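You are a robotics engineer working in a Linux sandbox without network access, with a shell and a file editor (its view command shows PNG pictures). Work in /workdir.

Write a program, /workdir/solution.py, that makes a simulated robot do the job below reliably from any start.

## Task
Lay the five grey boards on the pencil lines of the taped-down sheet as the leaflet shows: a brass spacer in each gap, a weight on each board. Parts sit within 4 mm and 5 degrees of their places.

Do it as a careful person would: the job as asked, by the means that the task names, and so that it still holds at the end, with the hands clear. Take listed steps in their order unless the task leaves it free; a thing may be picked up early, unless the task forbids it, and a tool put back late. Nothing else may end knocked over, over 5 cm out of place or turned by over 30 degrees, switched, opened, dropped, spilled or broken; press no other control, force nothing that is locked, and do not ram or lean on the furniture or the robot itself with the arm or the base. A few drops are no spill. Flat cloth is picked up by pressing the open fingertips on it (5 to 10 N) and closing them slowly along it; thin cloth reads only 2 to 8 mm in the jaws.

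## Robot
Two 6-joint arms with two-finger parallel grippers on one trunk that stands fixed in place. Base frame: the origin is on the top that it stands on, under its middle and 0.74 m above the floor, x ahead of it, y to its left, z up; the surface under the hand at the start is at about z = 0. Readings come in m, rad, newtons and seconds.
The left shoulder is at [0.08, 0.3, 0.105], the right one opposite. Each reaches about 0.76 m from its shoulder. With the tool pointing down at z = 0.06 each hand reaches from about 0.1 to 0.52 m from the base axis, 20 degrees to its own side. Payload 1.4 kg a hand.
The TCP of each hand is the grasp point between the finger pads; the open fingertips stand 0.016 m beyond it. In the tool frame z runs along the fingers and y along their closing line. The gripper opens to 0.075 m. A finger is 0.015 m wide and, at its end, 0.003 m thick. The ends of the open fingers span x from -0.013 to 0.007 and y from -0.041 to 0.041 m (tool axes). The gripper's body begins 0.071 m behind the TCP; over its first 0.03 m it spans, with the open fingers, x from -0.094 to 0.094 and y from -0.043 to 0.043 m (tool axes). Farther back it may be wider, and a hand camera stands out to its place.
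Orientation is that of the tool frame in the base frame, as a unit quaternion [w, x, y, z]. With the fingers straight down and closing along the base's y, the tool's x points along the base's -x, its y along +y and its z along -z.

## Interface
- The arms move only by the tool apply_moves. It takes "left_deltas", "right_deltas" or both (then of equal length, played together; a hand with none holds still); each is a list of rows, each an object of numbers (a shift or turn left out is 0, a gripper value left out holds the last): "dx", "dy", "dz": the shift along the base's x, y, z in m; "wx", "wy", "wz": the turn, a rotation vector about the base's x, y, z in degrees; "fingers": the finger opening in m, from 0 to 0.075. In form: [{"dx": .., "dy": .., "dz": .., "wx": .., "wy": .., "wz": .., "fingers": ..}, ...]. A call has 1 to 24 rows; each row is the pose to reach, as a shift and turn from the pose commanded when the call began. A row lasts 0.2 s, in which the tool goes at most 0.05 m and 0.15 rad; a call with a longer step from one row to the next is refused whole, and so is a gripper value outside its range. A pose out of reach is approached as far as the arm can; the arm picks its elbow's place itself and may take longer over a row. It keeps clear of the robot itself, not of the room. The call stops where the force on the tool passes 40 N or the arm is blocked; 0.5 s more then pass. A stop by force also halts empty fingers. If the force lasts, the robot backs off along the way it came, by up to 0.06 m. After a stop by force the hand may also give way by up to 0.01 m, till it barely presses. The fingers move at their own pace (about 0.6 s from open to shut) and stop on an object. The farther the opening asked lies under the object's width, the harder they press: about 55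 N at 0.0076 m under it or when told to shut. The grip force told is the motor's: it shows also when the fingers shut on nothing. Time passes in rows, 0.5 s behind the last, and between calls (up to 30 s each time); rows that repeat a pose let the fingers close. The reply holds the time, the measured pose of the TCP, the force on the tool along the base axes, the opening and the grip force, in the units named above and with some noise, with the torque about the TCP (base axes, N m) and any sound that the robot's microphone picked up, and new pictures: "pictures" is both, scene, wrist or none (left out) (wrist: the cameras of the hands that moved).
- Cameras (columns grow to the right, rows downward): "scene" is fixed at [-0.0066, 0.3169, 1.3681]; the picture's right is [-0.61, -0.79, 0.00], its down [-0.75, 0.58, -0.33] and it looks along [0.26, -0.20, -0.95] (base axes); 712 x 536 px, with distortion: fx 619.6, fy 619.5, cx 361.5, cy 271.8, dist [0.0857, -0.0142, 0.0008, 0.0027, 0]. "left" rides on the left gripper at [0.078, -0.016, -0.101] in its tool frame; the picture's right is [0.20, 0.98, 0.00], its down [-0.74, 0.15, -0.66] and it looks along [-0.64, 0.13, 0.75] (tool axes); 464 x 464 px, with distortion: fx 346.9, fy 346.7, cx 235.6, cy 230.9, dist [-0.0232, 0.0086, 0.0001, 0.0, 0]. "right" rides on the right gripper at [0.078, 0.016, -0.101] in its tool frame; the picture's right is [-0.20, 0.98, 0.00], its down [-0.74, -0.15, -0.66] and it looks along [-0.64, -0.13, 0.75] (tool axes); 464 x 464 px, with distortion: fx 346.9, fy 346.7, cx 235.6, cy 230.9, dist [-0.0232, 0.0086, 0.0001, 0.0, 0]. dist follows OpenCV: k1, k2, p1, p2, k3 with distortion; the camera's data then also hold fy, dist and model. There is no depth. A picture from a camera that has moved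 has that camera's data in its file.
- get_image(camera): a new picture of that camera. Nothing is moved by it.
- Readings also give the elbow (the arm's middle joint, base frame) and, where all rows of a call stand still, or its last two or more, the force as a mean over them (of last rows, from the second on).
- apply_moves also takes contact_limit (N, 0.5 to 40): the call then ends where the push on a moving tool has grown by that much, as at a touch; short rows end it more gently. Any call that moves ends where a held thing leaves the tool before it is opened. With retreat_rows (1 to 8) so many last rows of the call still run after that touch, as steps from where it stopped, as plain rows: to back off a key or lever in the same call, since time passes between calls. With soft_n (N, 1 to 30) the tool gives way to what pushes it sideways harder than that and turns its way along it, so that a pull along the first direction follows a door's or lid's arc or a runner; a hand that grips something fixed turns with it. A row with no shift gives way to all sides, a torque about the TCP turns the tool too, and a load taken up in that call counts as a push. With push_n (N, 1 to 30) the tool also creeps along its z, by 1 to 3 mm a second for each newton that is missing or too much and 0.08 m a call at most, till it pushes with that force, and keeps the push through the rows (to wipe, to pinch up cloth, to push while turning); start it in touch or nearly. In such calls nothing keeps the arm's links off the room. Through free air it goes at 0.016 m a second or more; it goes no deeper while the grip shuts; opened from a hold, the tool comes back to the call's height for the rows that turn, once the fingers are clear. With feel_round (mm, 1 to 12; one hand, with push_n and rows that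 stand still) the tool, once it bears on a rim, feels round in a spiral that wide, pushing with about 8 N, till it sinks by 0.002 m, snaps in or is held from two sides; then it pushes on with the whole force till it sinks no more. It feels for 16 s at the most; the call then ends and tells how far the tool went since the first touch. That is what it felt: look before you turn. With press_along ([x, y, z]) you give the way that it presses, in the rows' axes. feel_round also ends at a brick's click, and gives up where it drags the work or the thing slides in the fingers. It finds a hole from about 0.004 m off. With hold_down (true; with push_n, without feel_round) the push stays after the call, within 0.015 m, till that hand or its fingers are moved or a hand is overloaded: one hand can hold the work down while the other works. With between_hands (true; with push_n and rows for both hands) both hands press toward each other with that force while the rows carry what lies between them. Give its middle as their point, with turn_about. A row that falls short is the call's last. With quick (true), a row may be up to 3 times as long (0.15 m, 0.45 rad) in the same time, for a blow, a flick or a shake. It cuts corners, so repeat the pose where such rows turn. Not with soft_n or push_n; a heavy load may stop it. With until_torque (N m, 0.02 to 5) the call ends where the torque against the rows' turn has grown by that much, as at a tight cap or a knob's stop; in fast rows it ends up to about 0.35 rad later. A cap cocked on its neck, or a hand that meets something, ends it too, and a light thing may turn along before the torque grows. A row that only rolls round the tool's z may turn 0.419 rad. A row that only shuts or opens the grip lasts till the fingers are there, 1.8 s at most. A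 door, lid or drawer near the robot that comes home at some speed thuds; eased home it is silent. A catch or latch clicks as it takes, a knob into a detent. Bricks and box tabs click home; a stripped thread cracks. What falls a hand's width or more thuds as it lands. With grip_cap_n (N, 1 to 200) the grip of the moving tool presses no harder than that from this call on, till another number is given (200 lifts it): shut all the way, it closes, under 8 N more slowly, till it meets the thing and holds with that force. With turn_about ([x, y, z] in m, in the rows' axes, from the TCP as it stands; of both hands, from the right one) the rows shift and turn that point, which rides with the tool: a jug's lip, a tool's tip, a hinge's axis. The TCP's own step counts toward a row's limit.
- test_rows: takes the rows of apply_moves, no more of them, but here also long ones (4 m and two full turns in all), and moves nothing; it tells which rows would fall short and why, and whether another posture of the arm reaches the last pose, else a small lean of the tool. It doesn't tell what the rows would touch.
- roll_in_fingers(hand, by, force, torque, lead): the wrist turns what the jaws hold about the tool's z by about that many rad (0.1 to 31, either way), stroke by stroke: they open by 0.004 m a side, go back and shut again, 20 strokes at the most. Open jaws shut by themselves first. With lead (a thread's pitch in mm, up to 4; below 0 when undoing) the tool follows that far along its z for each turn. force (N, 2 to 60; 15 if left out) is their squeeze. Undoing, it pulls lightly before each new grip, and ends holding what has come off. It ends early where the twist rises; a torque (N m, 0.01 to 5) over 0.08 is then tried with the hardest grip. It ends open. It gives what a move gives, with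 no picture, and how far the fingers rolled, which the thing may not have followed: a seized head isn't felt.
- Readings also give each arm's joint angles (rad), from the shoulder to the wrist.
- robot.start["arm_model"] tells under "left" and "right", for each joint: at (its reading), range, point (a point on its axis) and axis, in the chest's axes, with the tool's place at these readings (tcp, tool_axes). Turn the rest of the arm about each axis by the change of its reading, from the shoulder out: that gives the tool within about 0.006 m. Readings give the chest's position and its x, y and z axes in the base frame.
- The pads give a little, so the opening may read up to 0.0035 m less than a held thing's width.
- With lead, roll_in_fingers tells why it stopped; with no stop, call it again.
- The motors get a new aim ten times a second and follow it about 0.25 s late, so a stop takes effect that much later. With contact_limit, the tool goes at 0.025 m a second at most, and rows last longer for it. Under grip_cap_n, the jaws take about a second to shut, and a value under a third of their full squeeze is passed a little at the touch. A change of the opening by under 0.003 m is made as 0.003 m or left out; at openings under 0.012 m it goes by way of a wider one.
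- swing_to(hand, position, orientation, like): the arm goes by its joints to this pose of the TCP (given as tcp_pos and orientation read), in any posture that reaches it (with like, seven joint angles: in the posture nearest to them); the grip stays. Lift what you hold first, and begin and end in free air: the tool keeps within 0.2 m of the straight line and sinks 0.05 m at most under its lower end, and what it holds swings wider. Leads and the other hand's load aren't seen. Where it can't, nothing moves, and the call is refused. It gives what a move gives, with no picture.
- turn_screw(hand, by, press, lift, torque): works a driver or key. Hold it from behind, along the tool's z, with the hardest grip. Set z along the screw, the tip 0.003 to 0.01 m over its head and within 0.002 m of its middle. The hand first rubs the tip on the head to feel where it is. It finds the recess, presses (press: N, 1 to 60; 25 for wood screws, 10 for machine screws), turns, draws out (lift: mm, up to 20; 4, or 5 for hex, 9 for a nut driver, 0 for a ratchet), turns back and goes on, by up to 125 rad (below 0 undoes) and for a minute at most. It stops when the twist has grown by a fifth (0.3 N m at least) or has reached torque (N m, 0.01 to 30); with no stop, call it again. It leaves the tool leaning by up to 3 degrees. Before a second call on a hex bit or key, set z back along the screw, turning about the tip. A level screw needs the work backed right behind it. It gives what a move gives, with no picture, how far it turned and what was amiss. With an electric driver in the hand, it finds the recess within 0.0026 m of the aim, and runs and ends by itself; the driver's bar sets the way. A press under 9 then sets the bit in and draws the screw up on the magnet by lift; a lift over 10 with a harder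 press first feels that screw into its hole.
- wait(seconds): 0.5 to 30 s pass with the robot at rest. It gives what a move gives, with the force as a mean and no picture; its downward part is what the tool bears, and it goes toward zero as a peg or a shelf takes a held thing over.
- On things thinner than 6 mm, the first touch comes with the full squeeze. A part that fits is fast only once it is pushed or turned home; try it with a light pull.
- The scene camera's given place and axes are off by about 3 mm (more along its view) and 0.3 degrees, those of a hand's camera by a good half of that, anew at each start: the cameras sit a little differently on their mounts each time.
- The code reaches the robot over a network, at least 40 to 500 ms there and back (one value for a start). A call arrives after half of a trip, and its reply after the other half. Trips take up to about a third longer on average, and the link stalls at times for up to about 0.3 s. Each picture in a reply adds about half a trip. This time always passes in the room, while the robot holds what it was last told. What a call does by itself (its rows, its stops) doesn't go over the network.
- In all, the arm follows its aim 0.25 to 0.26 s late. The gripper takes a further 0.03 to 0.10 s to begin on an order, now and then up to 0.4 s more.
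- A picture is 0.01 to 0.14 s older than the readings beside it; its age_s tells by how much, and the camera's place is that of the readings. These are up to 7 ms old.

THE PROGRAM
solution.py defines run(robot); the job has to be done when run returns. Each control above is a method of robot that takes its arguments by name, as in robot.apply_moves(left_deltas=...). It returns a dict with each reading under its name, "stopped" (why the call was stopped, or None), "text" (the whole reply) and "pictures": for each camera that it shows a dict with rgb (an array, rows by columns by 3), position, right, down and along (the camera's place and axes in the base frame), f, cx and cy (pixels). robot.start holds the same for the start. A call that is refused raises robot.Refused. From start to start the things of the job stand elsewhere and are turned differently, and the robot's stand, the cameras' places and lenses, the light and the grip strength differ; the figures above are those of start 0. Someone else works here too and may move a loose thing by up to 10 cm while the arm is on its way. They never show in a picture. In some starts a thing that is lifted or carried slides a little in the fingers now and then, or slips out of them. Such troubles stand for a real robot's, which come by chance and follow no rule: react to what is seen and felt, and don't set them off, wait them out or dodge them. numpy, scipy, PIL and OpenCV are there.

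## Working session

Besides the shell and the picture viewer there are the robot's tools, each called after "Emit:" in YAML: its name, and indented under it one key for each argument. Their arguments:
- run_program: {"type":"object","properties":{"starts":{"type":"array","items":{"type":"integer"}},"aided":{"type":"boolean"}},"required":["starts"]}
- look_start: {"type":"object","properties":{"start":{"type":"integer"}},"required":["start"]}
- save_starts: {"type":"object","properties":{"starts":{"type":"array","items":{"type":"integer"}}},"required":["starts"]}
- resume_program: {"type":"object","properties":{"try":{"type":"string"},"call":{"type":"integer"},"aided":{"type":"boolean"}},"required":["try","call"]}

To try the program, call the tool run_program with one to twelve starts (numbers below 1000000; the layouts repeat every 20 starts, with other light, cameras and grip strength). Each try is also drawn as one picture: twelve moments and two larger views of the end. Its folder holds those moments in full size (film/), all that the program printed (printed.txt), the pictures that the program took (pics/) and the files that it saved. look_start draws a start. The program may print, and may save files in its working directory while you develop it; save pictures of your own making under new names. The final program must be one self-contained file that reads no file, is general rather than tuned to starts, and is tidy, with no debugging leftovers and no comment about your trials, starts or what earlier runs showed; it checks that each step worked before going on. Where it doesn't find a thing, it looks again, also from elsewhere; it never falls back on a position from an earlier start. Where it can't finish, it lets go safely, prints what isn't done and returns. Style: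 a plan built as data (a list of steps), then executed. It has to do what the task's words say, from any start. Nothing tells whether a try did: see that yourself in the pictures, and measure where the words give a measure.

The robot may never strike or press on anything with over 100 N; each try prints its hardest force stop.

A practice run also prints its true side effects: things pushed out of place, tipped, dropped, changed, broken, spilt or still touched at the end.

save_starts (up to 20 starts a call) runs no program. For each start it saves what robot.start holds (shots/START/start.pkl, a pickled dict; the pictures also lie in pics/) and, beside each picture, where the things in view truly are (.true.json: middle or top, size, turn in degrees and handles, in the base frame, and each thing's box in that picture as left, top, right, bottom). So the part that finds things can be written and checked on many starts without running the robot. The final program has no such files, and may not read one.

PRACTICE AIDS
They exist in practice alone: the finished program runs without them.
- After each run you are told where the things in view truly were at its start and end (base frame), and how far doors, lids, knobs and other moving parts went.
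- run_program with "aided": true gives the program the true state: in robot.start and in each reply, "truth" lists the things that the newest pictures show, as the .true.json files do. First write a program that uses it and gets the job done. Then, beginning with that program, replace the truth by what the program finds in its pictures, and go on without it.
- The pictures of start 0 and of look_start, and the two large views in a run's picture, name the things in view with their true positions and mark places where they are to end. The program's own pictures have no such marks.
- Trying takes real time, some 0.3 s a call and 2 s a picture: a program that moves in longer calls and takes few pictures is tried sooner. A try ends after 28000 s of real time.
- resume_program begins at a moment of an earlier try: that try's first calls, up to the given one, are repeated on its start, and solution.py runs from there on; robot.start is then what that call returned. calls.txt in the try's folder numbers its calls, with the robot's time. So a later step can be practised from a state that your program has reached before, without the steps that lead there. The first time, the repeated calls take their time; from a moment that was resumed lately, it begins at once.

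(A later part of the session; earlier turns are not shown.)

```bash
cd /workdir && cat src/p9_job.py
```

```text
# ---------------------------------------------------------------- the job

FAR, NEAR, LEFT, RIGHT = (1, 0), (-1, 0), (0, 1), (0, -1)
SIDES = {(0, 0): "middle", FAR: "far", NEAR: "near", LEFT: "left", RIGHT: "right"}


@dataclass(frozen=True)
class Lay:
    """Lay a part in the middle of the sheet, or on the side that `side` points to."""
    kind: Kind
    side: tuple = (0, 0)

    def __str__(self):
        return f"lay {self.kind.name} ({SIDES[self.side]})"


@dataclass(frozen=True)
class Chore:
    """A step that lays no part; `way` names the method of Job that does it."""
    way: str
    what: str

    def __str__(self):
        return f"{self.way} {self.what}"


PLAN = [
    Chore("find", "the sheet"),
    Chore("calibrate", "the arms"),
    Chore("survey", "the table"),
    Lay(FLOOR),
    Lay(LARGE_WEIGHT),
    Lay(LONG_WALL, RIGHT), Lay(LONG_WALL, LEFT),
    Lay(SHORT_WALL, FAR), Lay(SHORT_WALL, NEAR),
    Chore("review", "the boards"),
    Lay(SPACER, FAR), Lay(SPACER, LEFT), Lay(SPACER, RIGHT), Lay(SPACER, NEAR),
    Chore("review", "the spacers"),
    Chore("close", "the gaps"),
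    Lay(SMALL_WEIGHT, FAR), Lay(SMALL_WEIGHT, LEFT),
    Lay(SMALL_WEIGHT, RIGHT), Lay(SMALL_WEIGHT, NEAR),
    Chore("review", "the whole layout"),
]

TRIES = 17
EASE = 1.5 * MM  # the gaps are left this much wider than drawn, so that the spacers drop in


class Layout:
    """Where the parts belong on the sheet, and how well those that are there lie."""

    def __init__(self, sheet):
        self.sheet, self.parts = sheet, {}

    def keep_only(self, things):
        self.parts = {step: thing for step, thing in self.parts.items() if thing in things}

    def place(self, step):
        """A step's place as drawn; its y axis points away from the middle."""
        edge = np.abs(step.side) @ FLOOR_SIZE / 2
        wall = (edge + GAP + WALL_HEIGHT / 2, BOARD / 2)
        out, height = {FLOOR: (0, BOARD / 2), LARGE_WEIGHT: (0, BOARD), LONG_WALL: wall,
                       SHORT_WALL: wall, SPACER: (edge + GAP / 2, BOARD - 0.002),
                       SMALL_WEIGHT: (edge + GAP + 0.028, BOARD)}[step.kind]
        facing = about(Z, np.arctan2(-step.side[0], step.side[1]))
        return self.sheet @ pose(facing) @ shift(0, out, height)

    def gap(self, side):
        """Where the floor's edge and the wall's edge pass the two ends of a spacer's place."""
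        place, edges = self.place(Lay(SPACER, side)), []
        for step, sign in ((Lay(FLOOR), -1), (Lay(LONG_WALL if side[1] else SHORT_WALL, side), 1)):
            drawn = self.place(step)
            lies = nearest_like(self.parts[step], drawn) if step in self.parts else drawn
            ends = grid([-0.035, 0.035], [sign * GAP / 2], [0])
            edges.append(carried(inverse(place) @ lies @ inverse(drawn) @ place, ends)[:, 1])
        return np.array(edges)

    def overhang(self, side):
        """How far the floor's edge lies beyond its pencil line."""
        return self.gap(side)[0].mean() + GAP / 2

    def goal(self, step):
        """A step's place, suited to where the boards before it have come to lie."""
        place = self.place(step)
        if step.kind in WALLS:
            ease = 0 if Lay(SPACER, step.side) in self.parts else EASE
            return place @ shift(0, np.clip(self.overhang(step.side) + ease, 0, 2 * MM), 0)
        if step.kind is SPACER:
            left, right = self.gap(step.side).mean(0)
            return place @ pose(about(Z, (right - left) / 0.07), [0, (left + right) / 2, 0])
        return place

    def offsets(self, step, frame):
        """A part's tilt and turn (degrees) and its shift along, out and up (mm) from a pose."""
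        thing = self.parts[step]
        off = difference(inverse(frame) @ nearest_like(thing, frame), np.eye(4))
        yaw = 0 if step.kind.stuff == "iron" else abs(off[2])
        along, out, up = (thing.middle - Thing(step.kind, frame).middle) @ frame[:3, :3] / MM
        return length(off[:2]) / DEG, yaw / DEG, abs(along), abs(out), up

    def miss(self, step):
        """The share of the allowed 4 mm and 5 degrees that a part uses up."""
        _, yaw, along, out, _ = self.offsets(step, self.place(step))
        return max(np.hypot(along, out) / 4, yaw / 5)

    def gapes(self, step):
        """Whether a part is a wall that would lie much better close up to its spacer."""
        out = self.offsets(step, self.goal(step))[3]
        return step.kind in WALLS and out > 1.2 and self.miss(step) > 0.48

    def lies_well(self, step, leniency):
        """Whether a part lies flat, well within its tolerance, and leaves the next ones room."""
        tilt, yaw, along, out, up = self.offsets(step, self.goal(step))
        spaced = [other.side for other in self.parts if other.kind is SPACER]
        if step.kind is FLOOR and len(spaced) < NUMBERS[SPACER]:
            fault = max(np.hypot(along, out) / 1.3, yaw / 0.9, tilt / 3)
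        elif step.kind in WALLS and step.side not in spaced:
            fault = max(along / 2, (out + 0.6 * yaw) / 1.3, tilt / 2)
        elif step.kind is SPACER:  # its rib has to be down in the gap
            fault = max((up + tilt / 10) / 1.3, tilt / 7.5)
        else:
            fault = tilt / 4
        allowed = 0.98 - (0.4 if step.kind.stuff == "iron" else 0.28) * (1 - leniency)
        if step.kind in (*WALLS, SPACER):  # they cannot lie farther in than the floor lets them
            allowed = max(allowed, min(self.overhang(step.side) / (4 * MM) + 0.15, 0.98))
        return fault < 1 + leniency and self.miss(step) < allowed


class Job:
    def __init__(self, robot):
        self.robot, self.chance = robot, np.random.default_rng(0)
        self.arms = [Arm(robot, name) for name in ("left", "right")]
        self.room = self.layout = None
        self.arm = self.move = self.focus = None  # the arm, move and thing last worked with
        self.chores, self.passed = set(), set()
        self.tries, self.failures, self.closings = Counter(), Counter(), Counter()

    def done(self, step):
        if isinstance(step, Chore):
            return step in self.chores
        return self.layout and step in self.layout.parts and self.layout.parts[step].laid

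    def in_doubt(self, step):
        return isinstance(step, Lay) and not self.layout.lies_well(step, 1)

    def next_step(self, plan):
        """The first step that is not done; but a wall lost on its way may cover laid boards."""
        left = [step for step in plan if not self.done(step)]
        urgent = [step for step in left if isinstance(step, Lay) and step.kind in WALLS
                  and self.tries[step] and step not in self.layout.parts]
        return next(iter(urgent[::-1] + left), None)

    def execute(self, plan):
        """Work at the next step, again and again, until none is left."""
        upset = False
        while step := self.next_step(plan):
            if self.tries[step] > TRIES:
                raise Trouble(f"too many tries to {step}")
            try:
                if upset:
                    self.recover()
                    upset = False
                elif isinstance(step, Chore):
                    getattr(self, step.way)()
                    self.chores.add(step)
                elif self.lay(step):
                    self.chores -= set(plan[plan.index(step):])
                    self.tries[step] += 1
            except MISHAPS as trouble:
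                print(f"{step}: {trouble}")
                upset = True
                self.tries[step] += 5 if isinstance(trouble, Missing) else 1
            if self.layout:
                self.layout.keep_only(self.room.things)

    # Getting ready.

    def find(self):
        """Draw both arms in, and find the sheet."""
        for arm in self.arms:
            rises = [raised(arm, arm.joints, rise) for rise in (0.03, 0.11) if arm.tool[2, 3] < 0.2]
            arm.follow([*rises, rest_posture(arm)])
        for scene, view in self.overviews():
            if (sheet := find_sheet(view)) is not None:
                self.room = Room(sheet, self.arms, paper_white([scene], sheet))
                self.layout = Layout(sheet)
                self.room.places = [Thing(step.kind, self.layout.place(step))
                                    for step in PLAN if isinstance(step, Lay)]
                return
        raise Trouble("the sheet was not found")

    def calibrate(self):
        for arm in self.arms:
            if not arm.sight:
                calibrate(self.room, self.take(arm))

    def survey(self):
        search(self.room, self.arms, GRIPS, 1, self.chance)

    def overviews(self):
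        """Scene views with the arms here and there, each with a view to seek the sheet in."""
        yield (scene_view(self.arms),) * 2
        for by_hand, arm, bearing in itertools.product((False, True), self.arms, (-40, -65)):
            arm.follow([rest_posture(arm, bearing * DEG)])
            scene = scene_view(self.arms)
            view = hand_view(arm) if by_hand else scene
            arm.follow([rest_posture(arm)])
            yield scene, view

    def take(self, arm):
        """Make this the working arm; the other one gets out of its way."""
        for other in self.arms:
            if other is not arm:
                park(self.room, other)
        self.arm = arm
        return arm

    # Doing a step.

    def lay(self, step):
        """Do the next thing that a step needs; tells whether that was to move its part."""
        thing = self.layout.parts.get(step) or self.adopt(step)
        if thing and not thing.measured:
            self.measure(step)
        elif thing and self.layout.lies_well(step, self.leniency(step)):
            thing.laid = True
            self.passed.add(step)
        else:
            self.advance(step)
            return True
        return False

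    def leniency(self, step):
        """It grows with the tries, and once a part has been found to lie well.

        At 1 it allows the whole tolerance. More is granted only at last, to get on with the rest.
        """
        spent = self.tries[step] / TRIES + 0.2 * (step in self.passed)
        return np.interp(spent, [0, 0.7, 0.8, 1], [0, 1, 1, 3])

    def adopt(self, step):
        """Take a loose thing for a step's part if it lies near enough to be pushed or left."""
        place = self.layout.place(step)
        for thing in self.loose(step.kind):
            off = difference(nearest_like(thing, place), place)
            near = length(off[3:]) < 0.012 and length(off[:3]) < 12 * DEG
            if near or thing.kind is FLOOR and thing.flat and self.room.ground(thing.middle):
                self.layout.parts[step] = thing
                return thing
        return None

    def advance(self, step):
        """Bring a part to its place or nearer to it."""
        def whim(arm, grips):
            return (self.chance.uniform(0, 3 * self.tries[step], len(grips))
                    + [10 * self.failures[step, arm, grip] for grip in grips])

        room, goal, parts = self.room, self.layout.goal(step), self.layout.parts
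        self.focus = thing = parts.get(step)
        if thing and thing.flat and (how := best_push(room, self.arms, thing, goal, whim)):
            push(room, self.take(how[0]), thing, *how[1:])
            return
        things = [thing] if thing else self.loose(step.kind)
        self.focus = self.chance.choice(things)
        self.move = move = best_move(room, self.arms, things, goal, whim)
        self.focus = move.thing
        self.take(move.arm)
        parts.pop(step, None)
        try:
            if pick(room, move):
                put(room, move.arm, move.goal, move.final, self.chance)
                if move.final:
                    parts[step] = move.thing
        except Trouble:
            self.failures[step, move.arm, move.grip] += 1
            raise

    def measure(self, step):
        """Measure a step's part closely, with the arm that has the better view."""
        self.focus = thing = self.layout.parts[step]
        if thing.kind is not SPACER:
            thing.pose = shift((self.layout.place(step) - thing.pose)[2, 3] * Z) @ thing.pose
        lean = self.chance.normal(0, 0.3 * min(self.failures[thing.kind], 2), 3) * [1, 1, 0]
        options = {arm: overlooks(self.room, arm, thing, lean) for arm in self.arms}
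        arm = min(self.arms, key=lambda arm: options[arm][0] + 3 * (arm is not self.arm))
        reach = 0.008 if len(self.layout.parts) > 1 else 0.03
        self.failures[thing.kind] += 1
        locate(self.room, self.take(arm), thing, options[arm][1], reach,
               0.002 if thing.kind is SPACER else KNOWN_HEIGHT)
        self.failures[thing.kind] = 0

    def loose(self, kind):
        """The unused things of a kind that are next in turn; if none is known it is sought.

        What has fallen comes first, for it may lie on the others, and then what is on the sheet.
        """
        for thoroughness in range(4):
            ranks = {thing: (thing.fallen, self.room.ground(thing.middle))
                     for thing in self.room.things
                     if thing.kind is kind and thing not in self.layout.parts.values()}
            if ranks:
                return [thing for thing in ranks if ranks[thing] == max(ranks.values())]
            if thoroughness < 3:
                search(self.room, self.arms, [kind], thoroughness, self.chance)
        raise Missing(f"no {kind.name} was found")

    def look_about(self, middle, radius):
        spots = grid(*[np.arange(-4, 5) * radius / 4] * 2, [0])
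        spots = middle * [1, 1, 0] + spots[length(spots) < 1.05 * radius]
        look_round(self.room, self.arms, spots, np.full(len(spots), 1.8), (0.22, 0.28), self.chance)

    def review(self):
        """Look over all that is laid; what has moved, or has little to spare, is measured anew."""
        self.look_about(self.room.sheet[:3, 3], 0.11)
        for step, thing in self.layout.parts.items():
            if self.layout.miss(step) > 0.58:
                thing.laid = thing.measured = False

    def close(self):
        """Push the walls that lie far out up to their spacers; both are then measured anew."""
        parts = self.layout.parts
        for step in [step for step in parts if self.layout.gapes(step) and self.closings[step] < 2]:
            self.focus, spacer = parts[step], parts[Lay(SPACER, step.side)]
            if how := best_push(self.room, self.arms, parts[step], self.layout.goal(step)):
                self.closings[step] += 1
                spacer.laid = spacer.measured = False
                push(self.room, self.take(how[0]), parts[step], *how[1:])

    # When something goes wrong.

    def empty_hands(self):
        """Set down what a hand still holds, open the fingers and get them clear."""
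        for arm in self.arms:
            if arm.holding and not still_held(arm):
                self.room.things.remove(arm.holding)
                arm.holding = None
            if arm.holding:
                with suppress(*MISHAPS):
                    put(self.room, arm, self.move.goal, False, self.chance)
            if arm.holding:
                put_down_anywhere(self.room, arm)
            if arm.tool[2, 3] < 0.1:
                arm.relax()
                arm.grip(min(arm.width + 0.008, WIDEST))
                with suppress(Trouble):
                    arm.follow([raised(arm, arm.joints, 0.04)])

    def recover(self):
        """Empty the hands, and look what has become of the thing last worked with."""
        self.empty_hands()
        for arm in self.arms:
            with suppress(Trouble):
                arm.find_aim()
        if self.focus:
            self.look_about(self.focus.middle, 0.12)


def run(robot):
    job = Job(robot)
    try:
        job.execute(PLAN)
    except Trouble as trouble:
        print(f"Giving up: {trouble}.")
    with suppress(*MISHAPS):
        job.empty_hands()
    for arm in job.arms if job.room else ():
        with suppress(*MISHAPS):
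            park(job.room, arm)
    left = [str(step) for step in PLAN if not job.done(step) or job.in_doubt(step)]
    print("Not done: " + ", ".join(left) + "." if left else "All steps are done.")
```

Emit:
run_program:
  starts: [276,280,281,282,283,284,285,287]
  aided: true

```text
start 276: the program ran to its end; ended at 1378 s after 641 calls; force stops 0; side effects: none; picture: runs/050_start276/film.png
truly, at the start (base frame, m): grey floor board middle [0.418, -0.25, 0.061], turned 0.0 degrees; long wall board middle [0.366, 0.438, 0.021], turned -86.0 degrees; long wall board middle [0.369, 0.352, 0.021], turned -87.0 degrees; short wall board middle [0.218, 0.448, 0.021], turned -93.0 degrees; short wall board middle [0.215, 0.353, 0.021], turned -85.0 degrees; brass spacer middle [0.183, -0.096, 0.021], turned 101.0 degrees; brass spacer middle [0.213, -0.219, 0.021], turned -173.0 degrees; brass spacer middle [0.238, -0.314, 0.012], turned 97.0 degrees; brass spacer middle [0.019, -0.148, 0.012], turned 149.0 degrees; large iron weight middle [0.302, -0.125, 0.022], turned 180.0 degrees; small iron weight middle [0.335, -0.195, 0.022], turned -92.0 degrees; small iron weight middle [0.538, -0.162, 0.022], turned -123.0 degrees; small iron weight middle [0.375, -0.133, 0.022], turned 14.0 degrees; small iron weight middle [0.333, -0.283, 0.022], turned -13.0 degrees; pressing pad middle [0.365, -0.425, 0.015], turned -90.0 degrees; six-sided bottom board middle [0.23, -0.425, 0.059], turned -180.0 degrees
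truly, at the end (base frame, m): grey floor board middle [0.275, 0.11, 0.013], turned -90.0 degrees; long wall board middle [0.275, 0.198, 0.013], turned -90.0 degrees; long wall board middle [0.274, 0.025, 0.013], turned -90.0 degrees; short wall board middle [0.177, 0.11, 0.013], turned 180.0 degrees; short wall board middle [0.371, 0.111, 0.013], turned -180.0 degrees; brass spacer middle [0.342, 0.107, 0.024], turned 180.0 degrees; brass spacer middle [0.275, 0.169, 0.024], turned -90.0 degrees; brass spacer middle [0.206, 0.11, 0.024], turned -180.0 degrees; brass spacer middle [0.275, 0.052, 0.024], turned 90.0 degrees; large iron weight middle [0.275, 0.111, 0.036], turned 178.0 degrees; small iron weight middle [0.275, 0.199, 0.036], turned -93.0 degrees; small iron weight middle [0.176, 0.111, 0.036], turned -77.0 degrees; small iron weight middle [0.376, 0.11, 0.036], turned 41.0 degrees; small iron weight middle [0.274, 0.021, 0.036], turned 11.0 degrees; six-sided bottom board middle [0.23, -0.425, 0.059], turned -180.0 degrees; small wall board middle [0.21, -0.565, 0.029], turned -90.0 degrees

start 280: the program ran to its end; ended at 1039 s after 504 calls; force stops 0; side effects: none; picture: runs/050_start280/film.png
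truly, at the start (base frame, m): grey floor board middle [0.515, -0.3, 0.061], turned 0.0 degrees; long wall board middle [0.47, 0.391, 0.021], turned -90.0 degrees; long wall board middle [0.472, 0.3, 0.021], turned -92.0 degrees; short wall board middle [0.316, 0.389, 0.021], turned -95.0 degrees; short wall board middle [0.315, 0.306, 0.021], turned -92.0 degrees; brass spacer middle [0.366, -0.197, 0.019], turned 102.0 degrees; brass spacer middle [0.25, -0.217, 0.016], turned -139.0 degrees; large iron weight middle [0.442, -0.179, 0.022], turned 1.0 degrees; small iron weight middle [0.383, -0.362, 0.022], turned 47.0 degrees; small iron weight middle [0.58, -0.19, 0.022], turned -31.0 degrees; small iron weight middle [0.441, -0.283, 0.022], turned -69.0 degrees; six-sided bottom board middle [0.33, -0.475, 0.059], turned -180.0 degrees; pressing pad middle [0.465, -0.475, 0.015], turned -90.0 degrees; leaflet middle [0.648, 0.078, 0.133], turned -91.0 degrees; small wall board middle [0.382, -0.615, 0.029], turned -90.0 degrees; small wall board middle [0.418, -0.615, 0.029], turned -90.0 degrees
truly, at the end (base frame, m): grey floor board middle [0.374, 0.059, 0.013], turned -90.0 degrees; long wall board middle [0.374, 0.145, 0.013], turned -90.0 degrees; long wall board middle [0.375, -0.029, 0.013], turned -90.0 degrees; short wall board middle [0.276, 0.06, 0.013], turned 180.0 degrees; short wall board middle [0.471, 0.062, 0.013], turned -180.0 degrees; brass spacer middle [0.442, 0.059, 0.024], turned -180.0 degrees; brass spacer middle [0.375, 0.0, 0.024], turned -90.0 degrees; brass spacer middle [0.375, 0.118, 0.024], turned 90.0 degrees; brass spacer middle [0.306, 0.059, 0.024], turned -180.0 degrees; large iron weight middle [0.374, 0.061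, 0.036], turned 13.0 degrees; small iron weight middle [0.375, 0.15, 0.036], turned 156.0 degrees; small iron weight middle [0.375, -0.03, 0.036], turned -29.0 degrees; small iron weight middle [0.474, 0.06, 0.036], turned -72.0 degrees; small iron weight middle [0.277, 0.061, 0.036], turned -122.0 degrees; six-sided bottom board middle [0.33, -0.475, 0.059], turned -180.0 degrees; small wall board middle [0.31, -0.615, 0.029], turned -90.0 degrees

start 281: the program ran to its end; ended at 1213 s after 540 calls; force stops 0; side effects: none; picture: runs/050_start281/film.png
truly, at the start (base frame, m): grey floor board middle [0.515, -0.2, 0.061], turned 0.0 degrees; long wall board middle [0.471, 0.483, 0.021], turned -89.0 degrees; long wall board middle [0.472, 0.41, 0.021], turned -90.0 degrees; short wall board middle [0.324, 0.492, 0.021], turned -88.0 degrees; short wall board middle [0.32, 0.401, 0.021], turned -73.0 degrees; brass spacer middle [0.644, -0.084, 0.012], turned 133.0 degrees; brass spacer middle [0.233, -0.162, 0.012], turned 80.0 degrees; brass spacer middle [0.351, -0.05, 0.021], turned -109.0 degrees; brass spacer middle [0.201, -0.232, 0.012], turned 51.0 degrees; large iron weight middle [0.168, -0.078, 0.022], turned -25.0 degrees; small iron weight middle [0.589, -0.249, 0.022], turned 68.0 degrees; small iron weight middle [0.325, -0.279, 0.022], turned -2.0 degrees; small iron weight middle [0.184, 0.05, 0.022], turned -151.0 degrees; small iron weight middle [0.421, -0.224, 0.022], turned 63.0 degrees; six-sided bottom board middle [0.33, -0.375, 0.059], turned -180.0 degrees; pressing pad middle [0.465, -0.375, 0.015], turned -90.0 degrees
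truly, at the end (base frame, m): grey floor board middle [0.376, 0.16, 0.013], turned -90.0 degrees; long wall board middle [0.374, 0.247, 0.013], turned -90.0 degrees; long wall board middle [0.376, 0.072, 0.013], turned -90.0 degrees; short wall board middle [0.279, 0.161, 0.013], turned -180.0 degrees; short wall board middle [0.473, 0.16, 0.013], turned -179.0 degrees; brass spacer middle [0.308, 0.16, 0.024], turned -180.0 degrees; brass spacer middle [0.375, 0.219, 0.024], turned 90.0 degrees; brass spacer middle [0.444, 0.161, 0.024], turned 1.0 degrees; brass spacer middle [0.375, 0.101, 0.024], turned 90.0 degrees; large iron weight middle [0.375, 0.159, 0.036], turned -17.0 degrees; small iron weight middle [0.276, 0.16, 0.036], turned 92.0 degrees; small iron weight middle [0.374, 0.247, 0.036], turned 6.0 degrees; small iron weight middle [0.474, 0.159, 0.036], turned 38.0 degrees; small iron weight middle [0.376, 0.07, 0.036], turned 80.0 degrees; small wall board middle [0.31, -0.515, 0.029], turned -90.0 degrees; six-sided bottom board middle [0.33, -0.375, 0.059], turned -180.0 degrees

start 282: the program ran to its end; ended at 1259 s after 596 calls; force stops 0; side effects: none; picture: runs/050_start282/film.png
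truly, at the start (base frame, m): grey floor board middle [0.515, -0.2, 0.061], turned 0.0 degrees; long wall board middle [0.472, 0.49, 0.021], turned -88.0 degrees; long wall board middle [0.472, 0.4, 0.021], turned -92.0 degrees; short wall board middle [0.322, 0.49, 0.021], turned -91.0 degrees; short wall board middle [0.327, 0.396, 0.021], turned -92.0 degrees; brass spacer middle [0.442, -0.244, 0.012], turned 53.0 degrees; brass spacer middle [0.11, -0.135, 0.012], turned 141.0 degrees; brass spacer middle [0.297, -0.018, 0.014], turned -100.0 degrees; brass spacer middle [0.212, -0.037, 0.012], turned -44.0 degrees; large iron weight middle [0.492, -0.059, 0.022], turned -100.0 degrees; small iron weight middle [0.408, -0.137, 0.022], turned -115.0 degrees; small iron weight middle [0.598, -0.109, 0.022], turned 178.0 degrees; small iron weight middle [0.623, -0.248, 0.022], turned -71.0 degrees; small iron weight middle [0.128, -0.009, 0.022], turned 86.0 degrees; six-sided bottom board middle [0.33, -0.375, 0.059], turned -180.0 degrees; pressing pad middle [0.465, -0.375, 0.015], turned -90.0 degrees
truly, at the end (base frame, m): grey floor board middle [0.375, 0.159, 0.013], turned -90.0 degrees; long wall board middle [0.374, 0.247, 0.013], turned -90.0 degrees; long wall board middle [0.375, 0.072, 0.013], turned -90.0 degrees; short wall board middle [0.278, 0.159, 0.013], turned -180.0 degrees; short wall board middle [0.472, 0.16, 0.013], turned 0.0 degrees; brass spacer middle [0.306, 0.159, 0.024], turned -179.0 degrees; brass spacer middle [0.375, 0.218, 0.024], turned -91.0 degrees; brass spacer middle [0.375, 0.101, 0.024], turned -90.0 degrees; brass spacer middle [0.444, 0.159, 0.024], turned 0.0 degrees; large iron weight middle [0.377,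 0.16, 0.036], turned -104.0 degrees; small iron weight middle [0.375, 0.25, 0.036], turned -113.0 degrees; small iron weight middle [0.275, 0.159, 0.036], turned -165.0 degrees; small iron weight middle [0.376, 0.071, 0.036], turned -70.0 degrees; small iron weight middle [0.472, 0.161, 0.036], turned -66.0 degrees; small wall board middle [0.31, -0.515, 0.029], turned -90.0 degrees; six-sided bottom board middle [0.33, -0.375, 0.059], turned -180.0 degrees

start 283: the program ran to its end; ended at 1469 s after 667 calls; force stops 0; side effects: none; picture: runs/050_start283/film.png
truly, at the start (base frame, m): grey floor board middle [0.515, -0.2, 0.061], turned 0.0 degrees; long wall board middle [0.472, 0.49, 0.021], turned -88.0 degrees; long wall board middle [0.472, 0.4, 0.021], turned -92.0 degrees; short wall board middle [0.314, 0.492, 0.021], turned -85.0 degrees; short wall board middle [0.313, 0.405, 0.021], turned -87.0 degrees; brass spacer middle [0.147, -0.164, 0.012], turned 87.0 degrees; brass spacer middle [0.367, -0.034, 0.013], turned -141.0 degrees; brass spacer middle [0.266, -0.148, 0.019], turned 103.0 degrees; brass spacer middle [0.625, -0.176, 0.012], turned 168.0 degrees; large iron weight middle [0.529, -0.09, 0.022], turned -96.0 degrees; small iron weight middle [0.457, -0.061, 0.022], turned 68.0 degrees; small iron weight middle [0.399, -0.266, 0.022], turned -40.0 degrees; small iron weight middle [0.189, -0.11, 0.022], turned -151.0 degrees; small iron weight middle [0.437, -0.118, 0.022], turned 15.0 degrees; six-sided bottom board middle [0.33, -0.375, 0.059], turned -180.0 degrees; pressing pad middle [0.465, -0.375, 0.015], turned -90.0 degrees
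truly, at the end (base frame, m): grey floor board middle [0.373, 0.159, 0.013], turned -90.0 degrees; long wall board middle [0.375, 0.248, 0.013], turned -90.0 degrees; long wall board middle [0.376, 0.074, 0.013], turned -90.0 degrees; short wall board middle [0.277, 0.16, 0.013], turned -180.0 degrees; short wall board middle [0.472, 0.16, 0.013], turned 180.0 degrees; brass spacer middle [0.374, 0.102, 0.024], turned 90.0 degrees; brass spacer middle [0.375, 0.219, 0.024], turned -90.0 degrees; brass spacer middle [0.442, 0.16, 0.024], turned 180.0 degrees; brass spacer middle [0.306, 0.16, 0.024], turned -180.0 degrees; large iron weight middle [0.374, 0.159, 0.036], turned -69.0 degrees; small iron weight middle [0.375, 0.25, 0.036], turned 76.0 degrees; small iron weight middle [0.375, 0.07, 0.036], turned 1.0 degrees; small iron weight middle [0.474, 0.16, 0.036], turned -105.0 degrees; small iron weight middle [0.275, 0.16, 0.036], turned 37.0 degrees; small wall board middle [0.31, -0.515, 0.029], turned -90.0 degrees; six-sided bottom board middle [0.33, -0.375, 0.059], turned -180.0 degrees

start 284: the program ran to its end; ended at 1290 s after 584 calls; force stops 0; side effects: none; picture: runs/050_start284/film.png
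truly, at the start (base frame, m): grey floor board middle [0.465, -0.35, 0.061], turned 0.0 degrees; long wall board middle [0.419, 0.344, 0.021], turned -92.0 degrees; long wall board middle [0.422, 0.25, 0.021], turned -92.0 degrees; short wall board middle [0.279, 0.346, 0.021], turned -87.0 degrees; short wall board middle [0.279, 0.243, 0.021], turned -88.0 degrees; brass spacer middle [0.425, -0.226, 0.012], turned 3.0 degrees; brass spacer middle [0.522, -0.235, 0.012], turned 149.0 degrees; brass spacer middle [0.539, -0.342, 0.012], turned 83.0 degrees; brass spacer middle [0.399, -0.409, 0.012], turned -1.0 degrees; large iron weight middle [0.367, -0.282, 0.022], turned 84.0 degrees; small iron weight middle [0.154, -0.211, 0.022], turned 126.0 degrees; small iron weight middle [0.621, -0.322, 0.022], turned -77.0 degrees; small iron weight middle [0.623, -0.231, 0.022], turned 63.0 degrees; pressing pad middle [0.415, -0.525, 0.015], turned -90.0 degrees; leaflet middle [0.594, 0.04, 0.133], turned -90.0 degrees; small wall board middle [0.368, -0.665, 0.029], turned -90.0 degrees
truly, at the end (base frame, m): grey floor board middle [0.324, 0.01, 0.013], turned -90.0 degrees; long wall board middle [0.324, 0.098, 0.013], turned -90.0 degrees; long wall board middle [0.325, -0.078, 0.013], turned -90.0 degrees; short wall board middle [0.227, 0.01, 0.013], turned -180.0 degrees; short wall board middle [0.422, 0.01, 0.013], turned -180.0 degrees; brass spacer middle [0.325, 0.07, 0.024], turned -90.0 degrees; brass spacer middle [0.392, 0.009, 0.024], turned 180.0 degrees; brass spacer middle [0.256, 0.009, 0.024], turned 180.0 degrees; brass spacer middle [0.325, -0.048, 0.024], turned 90.0 degrees; large iron weight middle [0.325, 0.011, 0.036], turned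 90.0 degrees; small iron weight middle [0.424, 0.008, 0.036], turned -84.0 degrees; small iron weight middle [0.324, -0.077, 0.036], turned -76.0 degrees; small iron weight middle [0.225, 0.011, 0.036], turned 67.0 degrees; small iron weight middle [0.324, 0.099, 0.036], turned -1.0 degrees; six-sided bottom board middle [0.28, -0.525, 0.059], turned -180.0 degrees; small wall board middle [0.26, -0.665, 0.029], turned -90.0 degrees

start 285: the program ran to its end; ended at 1261 s after 607 calls; force stops 0; side effects: none; picture: runs/050_start285/film.png
truly, at the start (base frame, m): grey floor board middle [0.515, -0.1, 0.061], turned 0.0 degrees; long wall board middle [0.469, 0.592, 0.021], turned -86.0 degrees; long wall board middle [0.472, 0.498, 0.021], turned -89.0 degrees; short wall board middle [0.324, 0.586, 0.021], turned -89.0 degrees; short wall board middle [0.332, 0.495, 0.021], turned -92.0 degrees; brass spacer middle [0.661, 0.024, 0.012], turned -96.0 degrees; brass spacer middle [0.155, -0.17, 0.012], turned -157.0 degrees; brass spacer middle [0.64, -0.135, 0.012], turned -9.0 degrees; brass spacer middle [0.411, 0.017, 0.012], turned 88.0 degrees; large iron weight middle [0.501, 0.053, 0.022], turned -92.0 degrees; small iron weight middle [0.397, -0.131, 0.022], turned 11.0 degrees; small iron weight middle [0.403, -0.056, 0.022], turned 72.0 degrees; small iron weight middle [0.114, 0.004, 0.022], turned 17.0 degrees; small iron weight middle [0.45, -0.189, 0.022], turned -170.0 degrees; six-sided bottom board middle [0.33, -0.275, 0.059], turned -180.0 degrees; pressing pad middle [0.465, -0.275, 0.015], turned -90.0 degrees
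truly, at the end (base frame, m): grey floor board middle [0.375, 0.26, 0.013], turned -90.0 degrees; long wall board middle [0.374, 0.347, 0.013], turned -90.0 degrees; long wall board middle [0.376, 0.173, 0.013], turned -90.0 degrees; short wall board middle [0.278, 0.259, 0.013], turned -180.0 degrees; short wall board middle [0.473, 0.259, 0.013], turned 1.0 degrees; brass spacer middle [0.307, 0.259, 0.024], turned 179.0 degrees; brass spacer middle [0.377, 0.319, 0.024], turned 90.0 degrees; brass spacer middle [0.376, 0.202, 0.024], turned 90.0 degrees; brass spacer middle [0.445, 0.261, 0.024], turned -180.0 degrees; large iron weight middle [0.376, 0.259, 0.036], turned -69.0 degrees; small iron weight middle [0.377, 0.172, 0.036], turned 10.0 degrees; small iron weight middle [0.476, 0.261, 0.036], turned 115.0 degrees; small iron weight middle [0.375, 0.349, 0.036], turned 13.0 degrees; small iron weight middle [0.276, 0.26, 0.036], turned -81.0 degrees; small wall board middle [0.31, -0.415, 0.029], turned -90.0 degrees; small wall board middle [0.346, -0.415, 0.029], turned -90.0 degrees

start 287: the program ran to its end; ended at 1397 s after 650 calls; force stops 0; side effects: none; picture: runs/050_start287/film.png
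truly, at the start (base frame, m): grey floor board middle [0.465, -0.15, 0.061], turned 0.0 degrees; long wall board middle [0.429, 0.533, 0.021], turned -86.0 degrees; long wall board middle [0.419, 0.451, 0.021], turned -96.0 degrees; short wall board middle [0.279, 0.535, 0.021], turned -84.0 degrees; short wall board middle [0.272, 0.45, 0.021], turned -87.0 degrees; brass spacer middle [0.171, 0.037, 0.012], turned -100.0 degrees; brass spacer middle [0.152, -0.081, 0.012], turned 55.0 degrees; brass spacer middle [0.549, -0.101, 0.012], turned -123.0 degrees; large iron weight middle [0.438, -0.038, 0.022], turned -102.0 degrees; small iron weight middle [0.372, -0.147, 0.022], turned -1.0 degrees; small iron weight middle [0.35, 0.018, 0.022], turned 8.0 degrees; small iron weight middle [0.29, -0.219, 0.022], turned 168.0 degrees; pressing pad middle [0.415, -0.325, 0.015], turned -90.0 degrees; six-sided bottom board middle [0.28, -0.325, 0.059], turned -180.0 degrees; small wall board middle [0.404, -0.465, 0.029], turned -90.0 degrees; small wall board middle [0.368, -0.465, 0.029], turned -90.0 degrees
truly, at the end (base frame, m): grey floor board middle [0.325, 0.21, 0.013], turned -90.0 degrees; long wall board middle [0.324, 0.298, 0.013], turned -90.0 degrees; long wall board middle [0.323, 0.123, 0.013], turned -90.0 degrees; short wall board middle [0.228, 0.21, 0.013], turned -180.0 degrees; short wall board middle [0.422, 0.21, 0.013], turned 180.0 degrees; brass spacer middle [0.395, 0.211, 0.024], turned 0.0 degrees; brass spacer middle [0.326, 0.269, 0.024], turned 90.0 degrees; brass spacer middle [0.325, 0.152, 0.024], turned 90.0 degrees; brass spacer middle [0.256, 0.21, 0.024], turned 0.0 degrees; large iron weight middle [0.326, 0.21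, 0.036], turned -101.0 degrees; small iron weight middle [0.325, 0.123, 0.036], turned 14.0 degrees; small iron weight middle [0.325, 0.298, 0.036], turned -123.0 degrees; small iron weight middle [0.423, 0.211, 0.037], turned 36.0 degrees; small iron weight middle [0.225, 0.21, 0.036], turned -93.0 degrees; small wall board middle [0.26, -0.465, 0.029], turned -90.0 degrees; small wall board middle [0.296, -0.465, 0.029], turned -90.0 degrees
```

```bash
cd /workdir && export OMP_NUM_THREADS=1 && python t74.py 050 | tail -40; grep -h "PRINT" runs/050*/events.txt | cut -c1-140
```

```text
                fbom    lwem    lwar    lwal    swaf    swan    sspf    sspl    sspr    sspn    swef    swel    swer    swen
050_start276 0.0/0.6 1.0/0.8 1.4/1.0 2.0/1.8 1.0/1.1 2.0/2.2 3.2/2.9 1.0/0.8 0.0/0.5 1.0/1.2 2.0/2.0 0.0/0.7 1.0/1.4 1.0/1.0
050_start280 1.4/1.4 1.4/1.2 3.0/2.1 1.4/1.1 2.0/1.8 3.0/2.2 1.4/1.4 0.0/0.7 2.0/1.4 1.4/1.5 0.0/0.2 1.0/0.8 1.0/0.8 1.4/1.6
050_start281 1.0/1.5 1.0/0.7 2.2/1.5 1.4/0.9 2.0/2.0 1.0/1.1 1.4/1.2 1.0/1.2 1.0/0.8 1.0/1.6 1.0/1.4 2.2/1.8 1.4/1.6 0.0/0.2
050_start282 1.0/1.2 2.0/1.9 2.0/2.0 1.4/1.6 1.0/1.5 1.4/1.6 1.4/1.2 0.0/0.6 1.0/1.4 1.4/0.8 2.2/2.5 1.0/1.3 1.0/1.5 1.4/1.4
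050_start283 2.2/1.7 1.4/1.5 1.0/1.5 2.0/1.7 1.0/1.1 2.0/1.9 1.0/0.7 1.0/1.6 1.0/0.6 1.0/0.9 0.0/0.6 1.0/1.3 1.0/1.0 1.0/0.9
050_start284 1.0/0.5 1.0/0.9 2.0/1.9 2.2/1.8 1.0/1.1 2.0/2.0 1.4/1.5 2.0/1.6 0.0/1.4 1.4/1.5 2.0/2.2 1.0/0.8 2.2/1.6 1.4/1.2
050_start285 0.0/0.7 1.4/0.6 1.4/1.2 1.4/1.8 2.2/2.6 1.4/1.1 2.2/1.6 2.2/2.4 1.0/1.0 1.0/1.1 2.2/2.8 0.0/0.5 2.2/1.6 0.0/0.3
050_start287 0.0/0.5 1.0/1.3 2.2/1.7 2.2/1.9 1.0/2.1 1.0/0.5 2.2/2.4 1.4/1.4 0.0/1.3 1.0/0.4 1.4/0.7 1.0/1.3 2.0/1.4 1.0/1.0
  mean along    -0.4     0.3    -0.0    -0.8    -0.2    -0.1     0.4     0.4    -0.0    -0.5     0.0    -0.3    -0.3     0.2
    sd along     0.9     1.0     1.0     0.4     0.8     0.6     1.3     0.7     0.5     0.5     1.0     0.4     1.0     0.7
    mean out    -0.4    -0.0     1.3     1.3     1.0     1.5     0.3     0.9     0.5     0.6     0.1     0.0    -0.2     0.4
      sd out     0.5     0.9     1.2     1.0     0.7     0.9     1.3     0.6     0.7     0.7     1.3     1.0     1.2     0.7
  641   1378 PRINT All steps are done.
  504   1039 PRINT All steps are done.
  540   1212 PRINT All steps are done.
  182    408 PRINT lay large weight (middle): the large weight is not where it was thought to be
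  596   1259 PRINT All steps are done.
  667   1468 PRINT All steps are done.
  381    861 PRINT lay spacer (right): the spacer is not where it was thought to be
  584   1290 PRINT All steps are done.
  607   1261 PRINT All steps are done.
  650   1397 PRINT All steps are done.
```

```bash
cd /workdir && export OMP_NUM_THREADS=1 && cat evs.sh; cat dev_log.py | head -120; grep -c -i "close" runs/050*/events.txt
```

```text
#!/bin/bash
# evs.sh RUNPREFIX starts... : trouble lines only
p=$1; shift
for s in "$@"; do echo "== $s"; python ev.py ${p}_start$s 0 99999 40 | sed -E -e 's/the left arm stopped short \(dropped\)//g' -e 's/=> ([0-9.]*) \[[^]]*\] \[[^]]*\]/=>\1/g' -e 's/NOWAY (left|right) \[[^]]*\] \[[^]]*\]/NW/g' -e 's/<[0-9]+ TEXT None heard: thud[^>]*>/thud/g' -e 's/PRINT //g; s/the (left|right) //g; s/the fingers did not get hold of the [a-z]* [a-z]*/nohold/g; s/ is not where it was thought to be/ gone/g' | grep -E "!|END|CRASH" | cut -c1-${W:-260}; done


import pickle, time, traceback
LOG=[]; EV=[]; STATE={}
Room.full=property(lambda s:np.logical_and.accumulate(s.votes<=0,axis=2),lambda s,f:setattr(s,'votes',np.where(f,0,SURE)))
def note(*a):
    EV.append(' '.join(str(x) for x in a)); open('events.txt','a').write('%5d %6.0f '%(STATE['robot'].n,STATE['robot'].t)+EV[-1]+'\n')
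class Spy:
    def __init__(s,r): s.r=r; s.start=r.start; s.n=0; s.t=0; s.truth=None
    def __getattr__(s,k):
        if k.startswith('__'): raise AttributeError(k)
        f=getattr(s.r,k)
        if k=='Refused': return f
        def g(**kw):
            r=f(**kw); s.n+=1; s.t=r.get('t',s.t) or s.t
            if k=='get_image': s.truth=r.get('truth')
            odd=[l for l in r['text'].split('\n') if not l.startswith(('t:','left_','right_','chest','left joints allow','right joints allow','stops so far'))] if k!='get_image' else []
            if odd or r.get('stopped'): note('STOP' if r.get('stopped') else 'TEXT',r.get('stopped'),' | '.join(odd)[:400],r.get('left_width'),r.get('right_width'))
            s.last=r
            return r
        return g
    def __reduce__(s): return (int,())
def keep(v,arm=None):
    job=STATE.get('job'); v.index=len(LOG)
    LOG.append(dict(tag=STATE.get('tag'),picture=dict(v.picture,rgb=cv2.imencode('.png',v.picture['rgb'])[1]),camera=v.camera,hand=v.hand_hulls,name=arm.name if arm else 'scene',white=None if arm is None else arm.white,
      joints=None if arm is None else arm.joints,aim=None if arm is None else arm.aim,tool=None if arm is None else arm.tool,width=None if arm is None else arm.width,truth=STATE['robot'].truth,call=STATE['robot'].n,
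      things=[(t.kind.name,t.pose.copy(),t.laid,arm is not None and t is arm.holding) for t in job.room.things] if job and job.room else []))
_vi=View.__init__
def _init(s,picture,camera,white=None,hand=(),doubt=2*MM,mat=()): _vi(s,picture,camera,white,hand,doubt,mat); s.hand_hulls=hand
View.__init__=_init
_hv=hand_view
def hand_view(arm,mat=()):
    v=_hv(arm,mat); keep(v,arm); return v
_sv=scene_view
def scene_view(arms,white=None):
    v=_sv(arms,white); keep(v); LOG[-1]['white']=white; return v
def f1(v,k=1e3): return '['+' '.join('%.1f'%(x*k) for x in v)+']'
def wrap(name,after=None,tag=True):
    f=globals()[name]
    def g(*a,**k):
        old=STATE.get('tag')
        if tag: STATE['tag']=name
        try: r=f(*a,**k)
        finally: STATE['tag']=old
        if after: after(r,*a,**k)
        return r
    globals()[name]=g
def _fit(r,thing,views,spread,reach=0.012,pivot=None):
    if STATE.get('tag')=='locate' or STATE.get('tag')=='put' and (reach==0.005 or r[1]>0.55):
        d=difference(r[0],thing.pose); note('  fit',STATE['tag'],thing.kind.name,[v.index for v in views],'%.2f'%r[1],f1(d[3:]),f1(d[:3],1/DEG))
    STATE.setdefault('fits',[]).append((STATE.get('tag'),thing.kind.name,[v.index for v in views],thing.pose,r[0],r[1])) if STATE.get('tag') in('locate','put') else 0
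wrap('fit',_fit,False)
def _sight(r,room,arm):
    LOG[-1]['drift']=r[1]
wrap('sight',_sight,False)
wrap('calibrate',lambda r,room,arm:note('calibrated',arm.name,len(LOG)))
wrap('look_round',lambda r,room,*a:note('stock',len(LOG),' '.join(sorted(t.kind.name[0]+t.kind.name.split()[-1][:2] for t in room.things))) or [note('PRINT fallen',t.kind.name,f1(t.middle),'t%.0f'%(np.arccos(min(1,abs(t.pose[2,2])))/DEG)) for t in room.things if t.fallen])
wrap('best_move',lambda m,*a:note('MOVE',m.thing.kind.name,f1(m.thing.middle),m.arm.name,'cost %.0f'%m.cost,'tilt %.0f'%(np.arccos(min(1,-m.tool[2,2]))/DEG),'w',m.grip.width,'final' if m.final else 'relay'))
wrap('locate'); wrap('put',lambda r,room,arm,*a:note('  put')); wrap('pick',lambda r,room,m:note('  picked, width',m.arm.width)); wrap('push',lambda r,room,arm,thing,grip,out,end:note('  pushed',arm.name,out,'tilt %.0f'%(np.arccos(min(1,-(end@grip.tool)[2,2]))/DEG),'miss [] []'))
_ease=Arm.ease
def ease(s,tools,shake=1.8,rest=8,**o):
    _ease(s,tools,shake,rest,**o); STATE.setdefault('ease',[]).append((s.name,STATE.get('tag'),s.load,shake,rest,tools[-1],s.tool,s.postures(tools[-1]),s.joints,s.aim,s.trim.copy(),STATE['robot'].n))
Arm.ease=ease
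_adv=Job.advance
def checkpoint(job):
    STATE.setdefault('points',{})[STATE['robot'].n]=pickle.dumps(dict(sheet=job.room.sheet,white=job.room.white,full=np.packbits(job.room.full),things=[(t.kind.name,t.pose,t.fallen,t.laid,t.measured) for t in job.room.things],looks=[PLAN.index(r) for r in job.chores],
        parts={PLAN.index(k):job.room.things.index(t) for k,t in job.layout.parts.items()},
        arms=[{k:v for k,v in a.__dict__.items() if k not in('robot','sight','holding')} for a in job.arms],sights=[(dict(a.sight.picture,rgb=None),np.packbits(a.sight.free)) for a in job.arms]))
def advance(s,step):
    checkpoint(s); note('ADVANCE',str(step)[4:]); _adv(s,step)
_me=Job.measure
def measure(s,step):
    _me(s,step); L=s.layout
    if 1:
        g=L.goal(step); d=difference(inverse(g)@nearest_like(L.parts[step],g),np.eye(4)); note('  => fault %.2f'%L.miss(step),f1(d[3:]),f1(d[:3],1/DEG))
Job.advance=advance; Job.measure=measure
_rev=Job.review
def review(s):
    checkpoint(s); note('REVIEW'); _rev(s); note('flagged',*[PLAN.index(k) for k,t in s.layout.parts.items() if not t.laid])
Job.review=review
_print=print
def print(*a):
    import sys; e=sys.exc_info()[1]; note('PRINT',*a)
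    if e is not None and not isinstance(e,Trouble): note('CRASH',traceback.format_exc()[-1500:])
_ji=Job.__init__
def _jinit(s,robot): _ji(s,robot); STATE['job']=s
Job.__init__=_jinit
def restore(job,blob):
    d=pickle.loads(blob); KK={k.name:k for k in GRIPS}
    for a,e,(p,free) in zip(job.arms,d['arms'],d['sights']):
        a.__dict__.update(e); a.sight=View(dict(p,rgb=np.zeros((464,464,3),np.uint8)),np.eye(4)); a.sight.free=np.unpackbits(free)[:464*464].reshape(464,464)>0
    job.room=Room(d['sheet'],job.arms,d['white']); job.room.full=np.unpackbits(d['full'])[:job.room.full.size].reshape(ROOM_CELLS)>0
    job.room.things=[Thing(KK[n],e[0],*([False]*(len(e)==3)+e[1:])) for n,*e in d['things']]; job.chores={PLAN[w] for w in d['looks']}; job.layout=Layout(d['sheet']); job.layout.parts={PLAN[k]:job.room.things[i] for k,i in d['parts'].items()}
    job.room.places=[Thing(s.kind,job.layout.place(s)) for s in PLAN if isinstance(s,Lay)]
_tr=travel
def travel(room,arm,goal,fingers=None):
    try: _tr(room,arm,goal,fingers)
    except NoWay:
        note('NOWAY',arm.name,f1(arm.joints,1/DEG),f1(goal,1/DEG)); STATE.setdefault('noway',[]).append(dict(name=arm.name,joints=arm.joints,goal=goal,full=np.packbits(room.full),things=[(t.kind.name,t.pose,t.laid) for t in room.things],held=arm.held if arm.holding else None)); raise
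RESUME=None; UPTO=None
_run=run
def run(robot):
    spy=STATE['robot']=Spy(robot)
    if UPTO: del PLAN[UPTO:]
    if RESUME:
        import base64,zlib; call,blob=min(RESUME.items(),key=lambda e:abs(e[0]-robot.start['t']))[1]; _ex=Job.execute; Job.execute=lambda s,plan:(restore(s,zlib.decompress(base64.b64decode(blob))),_ex(s,plan)); spy.n=call
        if not spy.start.get('pictures') or 'left' not in spy.start['pictures'] or 'right' not in spy.start['pictures']:
            fake=dict(right=[1,0,0],down=[0,1,0],along=[0,0,1],position=[0,0,0]); spy.start=dict(spy.start,pictures=dict(left=fake,right=fake))
    try: _run(spy)
    except Exception: note('CRASH',traceback.format_exc()[-1500:]); _print('crash')
    finally:
        job=STATE['job']; note('END',len(LOG),'views')
        data=dict(views=LOG,noway=STATE.get('noway'),fits=STATE.get('fits'),ease=STATE.get('ease'),points=STATE.get('points'),sheet=job.room.sheet if job.room else None,things=[(t.kind.name,t.pose,t.laid) for t in job.room.things] if job.room else [])
        for a in job.arms: data[a.name]=dict(errors=a.errors,sightings=a.sightings,mount=a.nominal_mount,white=a.white)
        pickle.dump(data,open('data.pkl','wb'))
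        import gzip; pickle.dump(dict(data,views=[dict(e,picture=dict(e['picture'],rgb=None)) for e in LOG]),gzip.open('small.gz','wb'))
runs/050_start276/events.txt:0
runs/050_start280/events.txt:0
runs/050_start281/events.txt:0
runs/050_start282/events.txt:0
runs/050_start283/events.txt:0
runs/050_start284/events.txt:0
runs/050_start285/events.txt:0
runs/050_start287/events.txt:0
```

```bash
cd /workdir && export OMP_NUM_THREADS=1 && for s in 276 280 281 282 283 284 285 287; do echo "== $s"; awk '/flagged/{f=1;n=0} /ADVANCE/{f=0} f&&/pushed/{p=6} p>0&&/pushed|fault|ADVANCE/{print;p--}' runs/050_start$s/events.txt | cut -c1-110; done
```

```text
== 276
  474   1036   pushed left [0. 1. 0.] tilt 7 miss [] []
  487   1063   pushed left [0. 1. 0.] tilt 20 miss [] []
  502   1100   pushed left [0. 1. 0.] tilt 0 miss [] []
  506   1105   => fault 0.25 [0.9 -0.9 -0.0] [-0.4 -0.2 -0.2]
  510   1109   => fault 0.28 [-1.0 -0.5 -0.0] [-0.1 0.1 0.1]
  514   1115   => fault 0.54 [-1.0 1.5 -0.2] [-0.6 -0.2 -0.2]
  518   1123   => fault 0.71 [2.7 -0.1 0.2] [1.3 0.2 -0.1]
  522   1130   => fault 0.18 [0.3 0.0 0.4] [-5.7 0.9 0.1]
== 280
== 281
== 282
== 283
  507   1135   pushed left [0. 1. 0.] tilt 7 miss [] []
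  511   1145   => fault 0.38 [-1.4 -0.3 0.1] [1.4 -0.5 -0.0]
  515   1154   => fault 0.17 [0.2 0.1 -0.9] [3.3 1.7 -0.0]
  515   1154 ADVANCE small weight (far)
  537   1201   => fault 0.14 [0.2 0.6 -0.2] [0.1 0.2 2.6]
  537   1201 ADVANCE small weight (left)
== 284
  460   1012   pushed right [0. 1. 0.] tilt 0 miss [] []
  464   1016   => fault 0.48 [-0.2 1.6 0.3] [0.0 -0.1 -0.0]
  468   1024   => fault 0.36 [-1.3 -0.1 0.2] [4.7 -0.9 0.6]
  468   1024 ADVANCE small weight (far)
  491   1078   => fault 0.53 [2.0 -0.3 -0.2] [-0.1 0.5 -1.8]
  491   1078 ADVANCE small weight (left)
== 285
  485   1006   pushed left [1. 0. 0.] tilt 0 miss [] []
  489   1011   => fault 0.67 [0.8 2.1 0.0] [0.4 -0.1 0.6]
  494   1023   => fault 0.44 [-1.1 0.4 0.8] [4.6 0.8 0.3]
  494   1023 ADVANCE small weight (far)
  515   1066   => fault 0.60 [-1.4 1.9 -0.1] [-0.1 -0.0 -1.2]
  515   1066 ADVANCE small weight (left)
== 287
  431    927   pushed left [0. 1. 0.] tilt 0 miss [] []
  446    961   pushed left [-1. -0. -0.] tilt 0 miss [] []
  451    973   => fault 0.43 [1.1 1.3 -0.0] [-0.3 0.3 -0.1]
  455    983   => fault 0.57 [1.3 1.4 -0.2] [0.0 -0.2 -0.3]
  460    994   => fault 0.68 [2.3 0.6 0.3] [2.0 -1.1 0.1]
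  464   1005   => fault 0.32 [-1.3 -0.6 0.2] [1.1 -0.1 0.2]
  464   1005 ADVANCE small weight (far)
  623   1340   pushed left [1. 0. 0.] tilt 0 miss [] []
  628   1351   => fault 0.53 [0.8 1.5 0.1] [-0.2 0.1 -0.1]
  632   1360   => fault 0.54 [-0.6 1.0 0.3] [0.6 1.0 0.1]
  645   1383   => fault 0.63 [-1.3 1.0 0.8] [1.4 -0.3 0.0]
  649   1394   => fault 0.31 [-1.2 -0.5 0.0] [0.5 -0.2 0.3]
```

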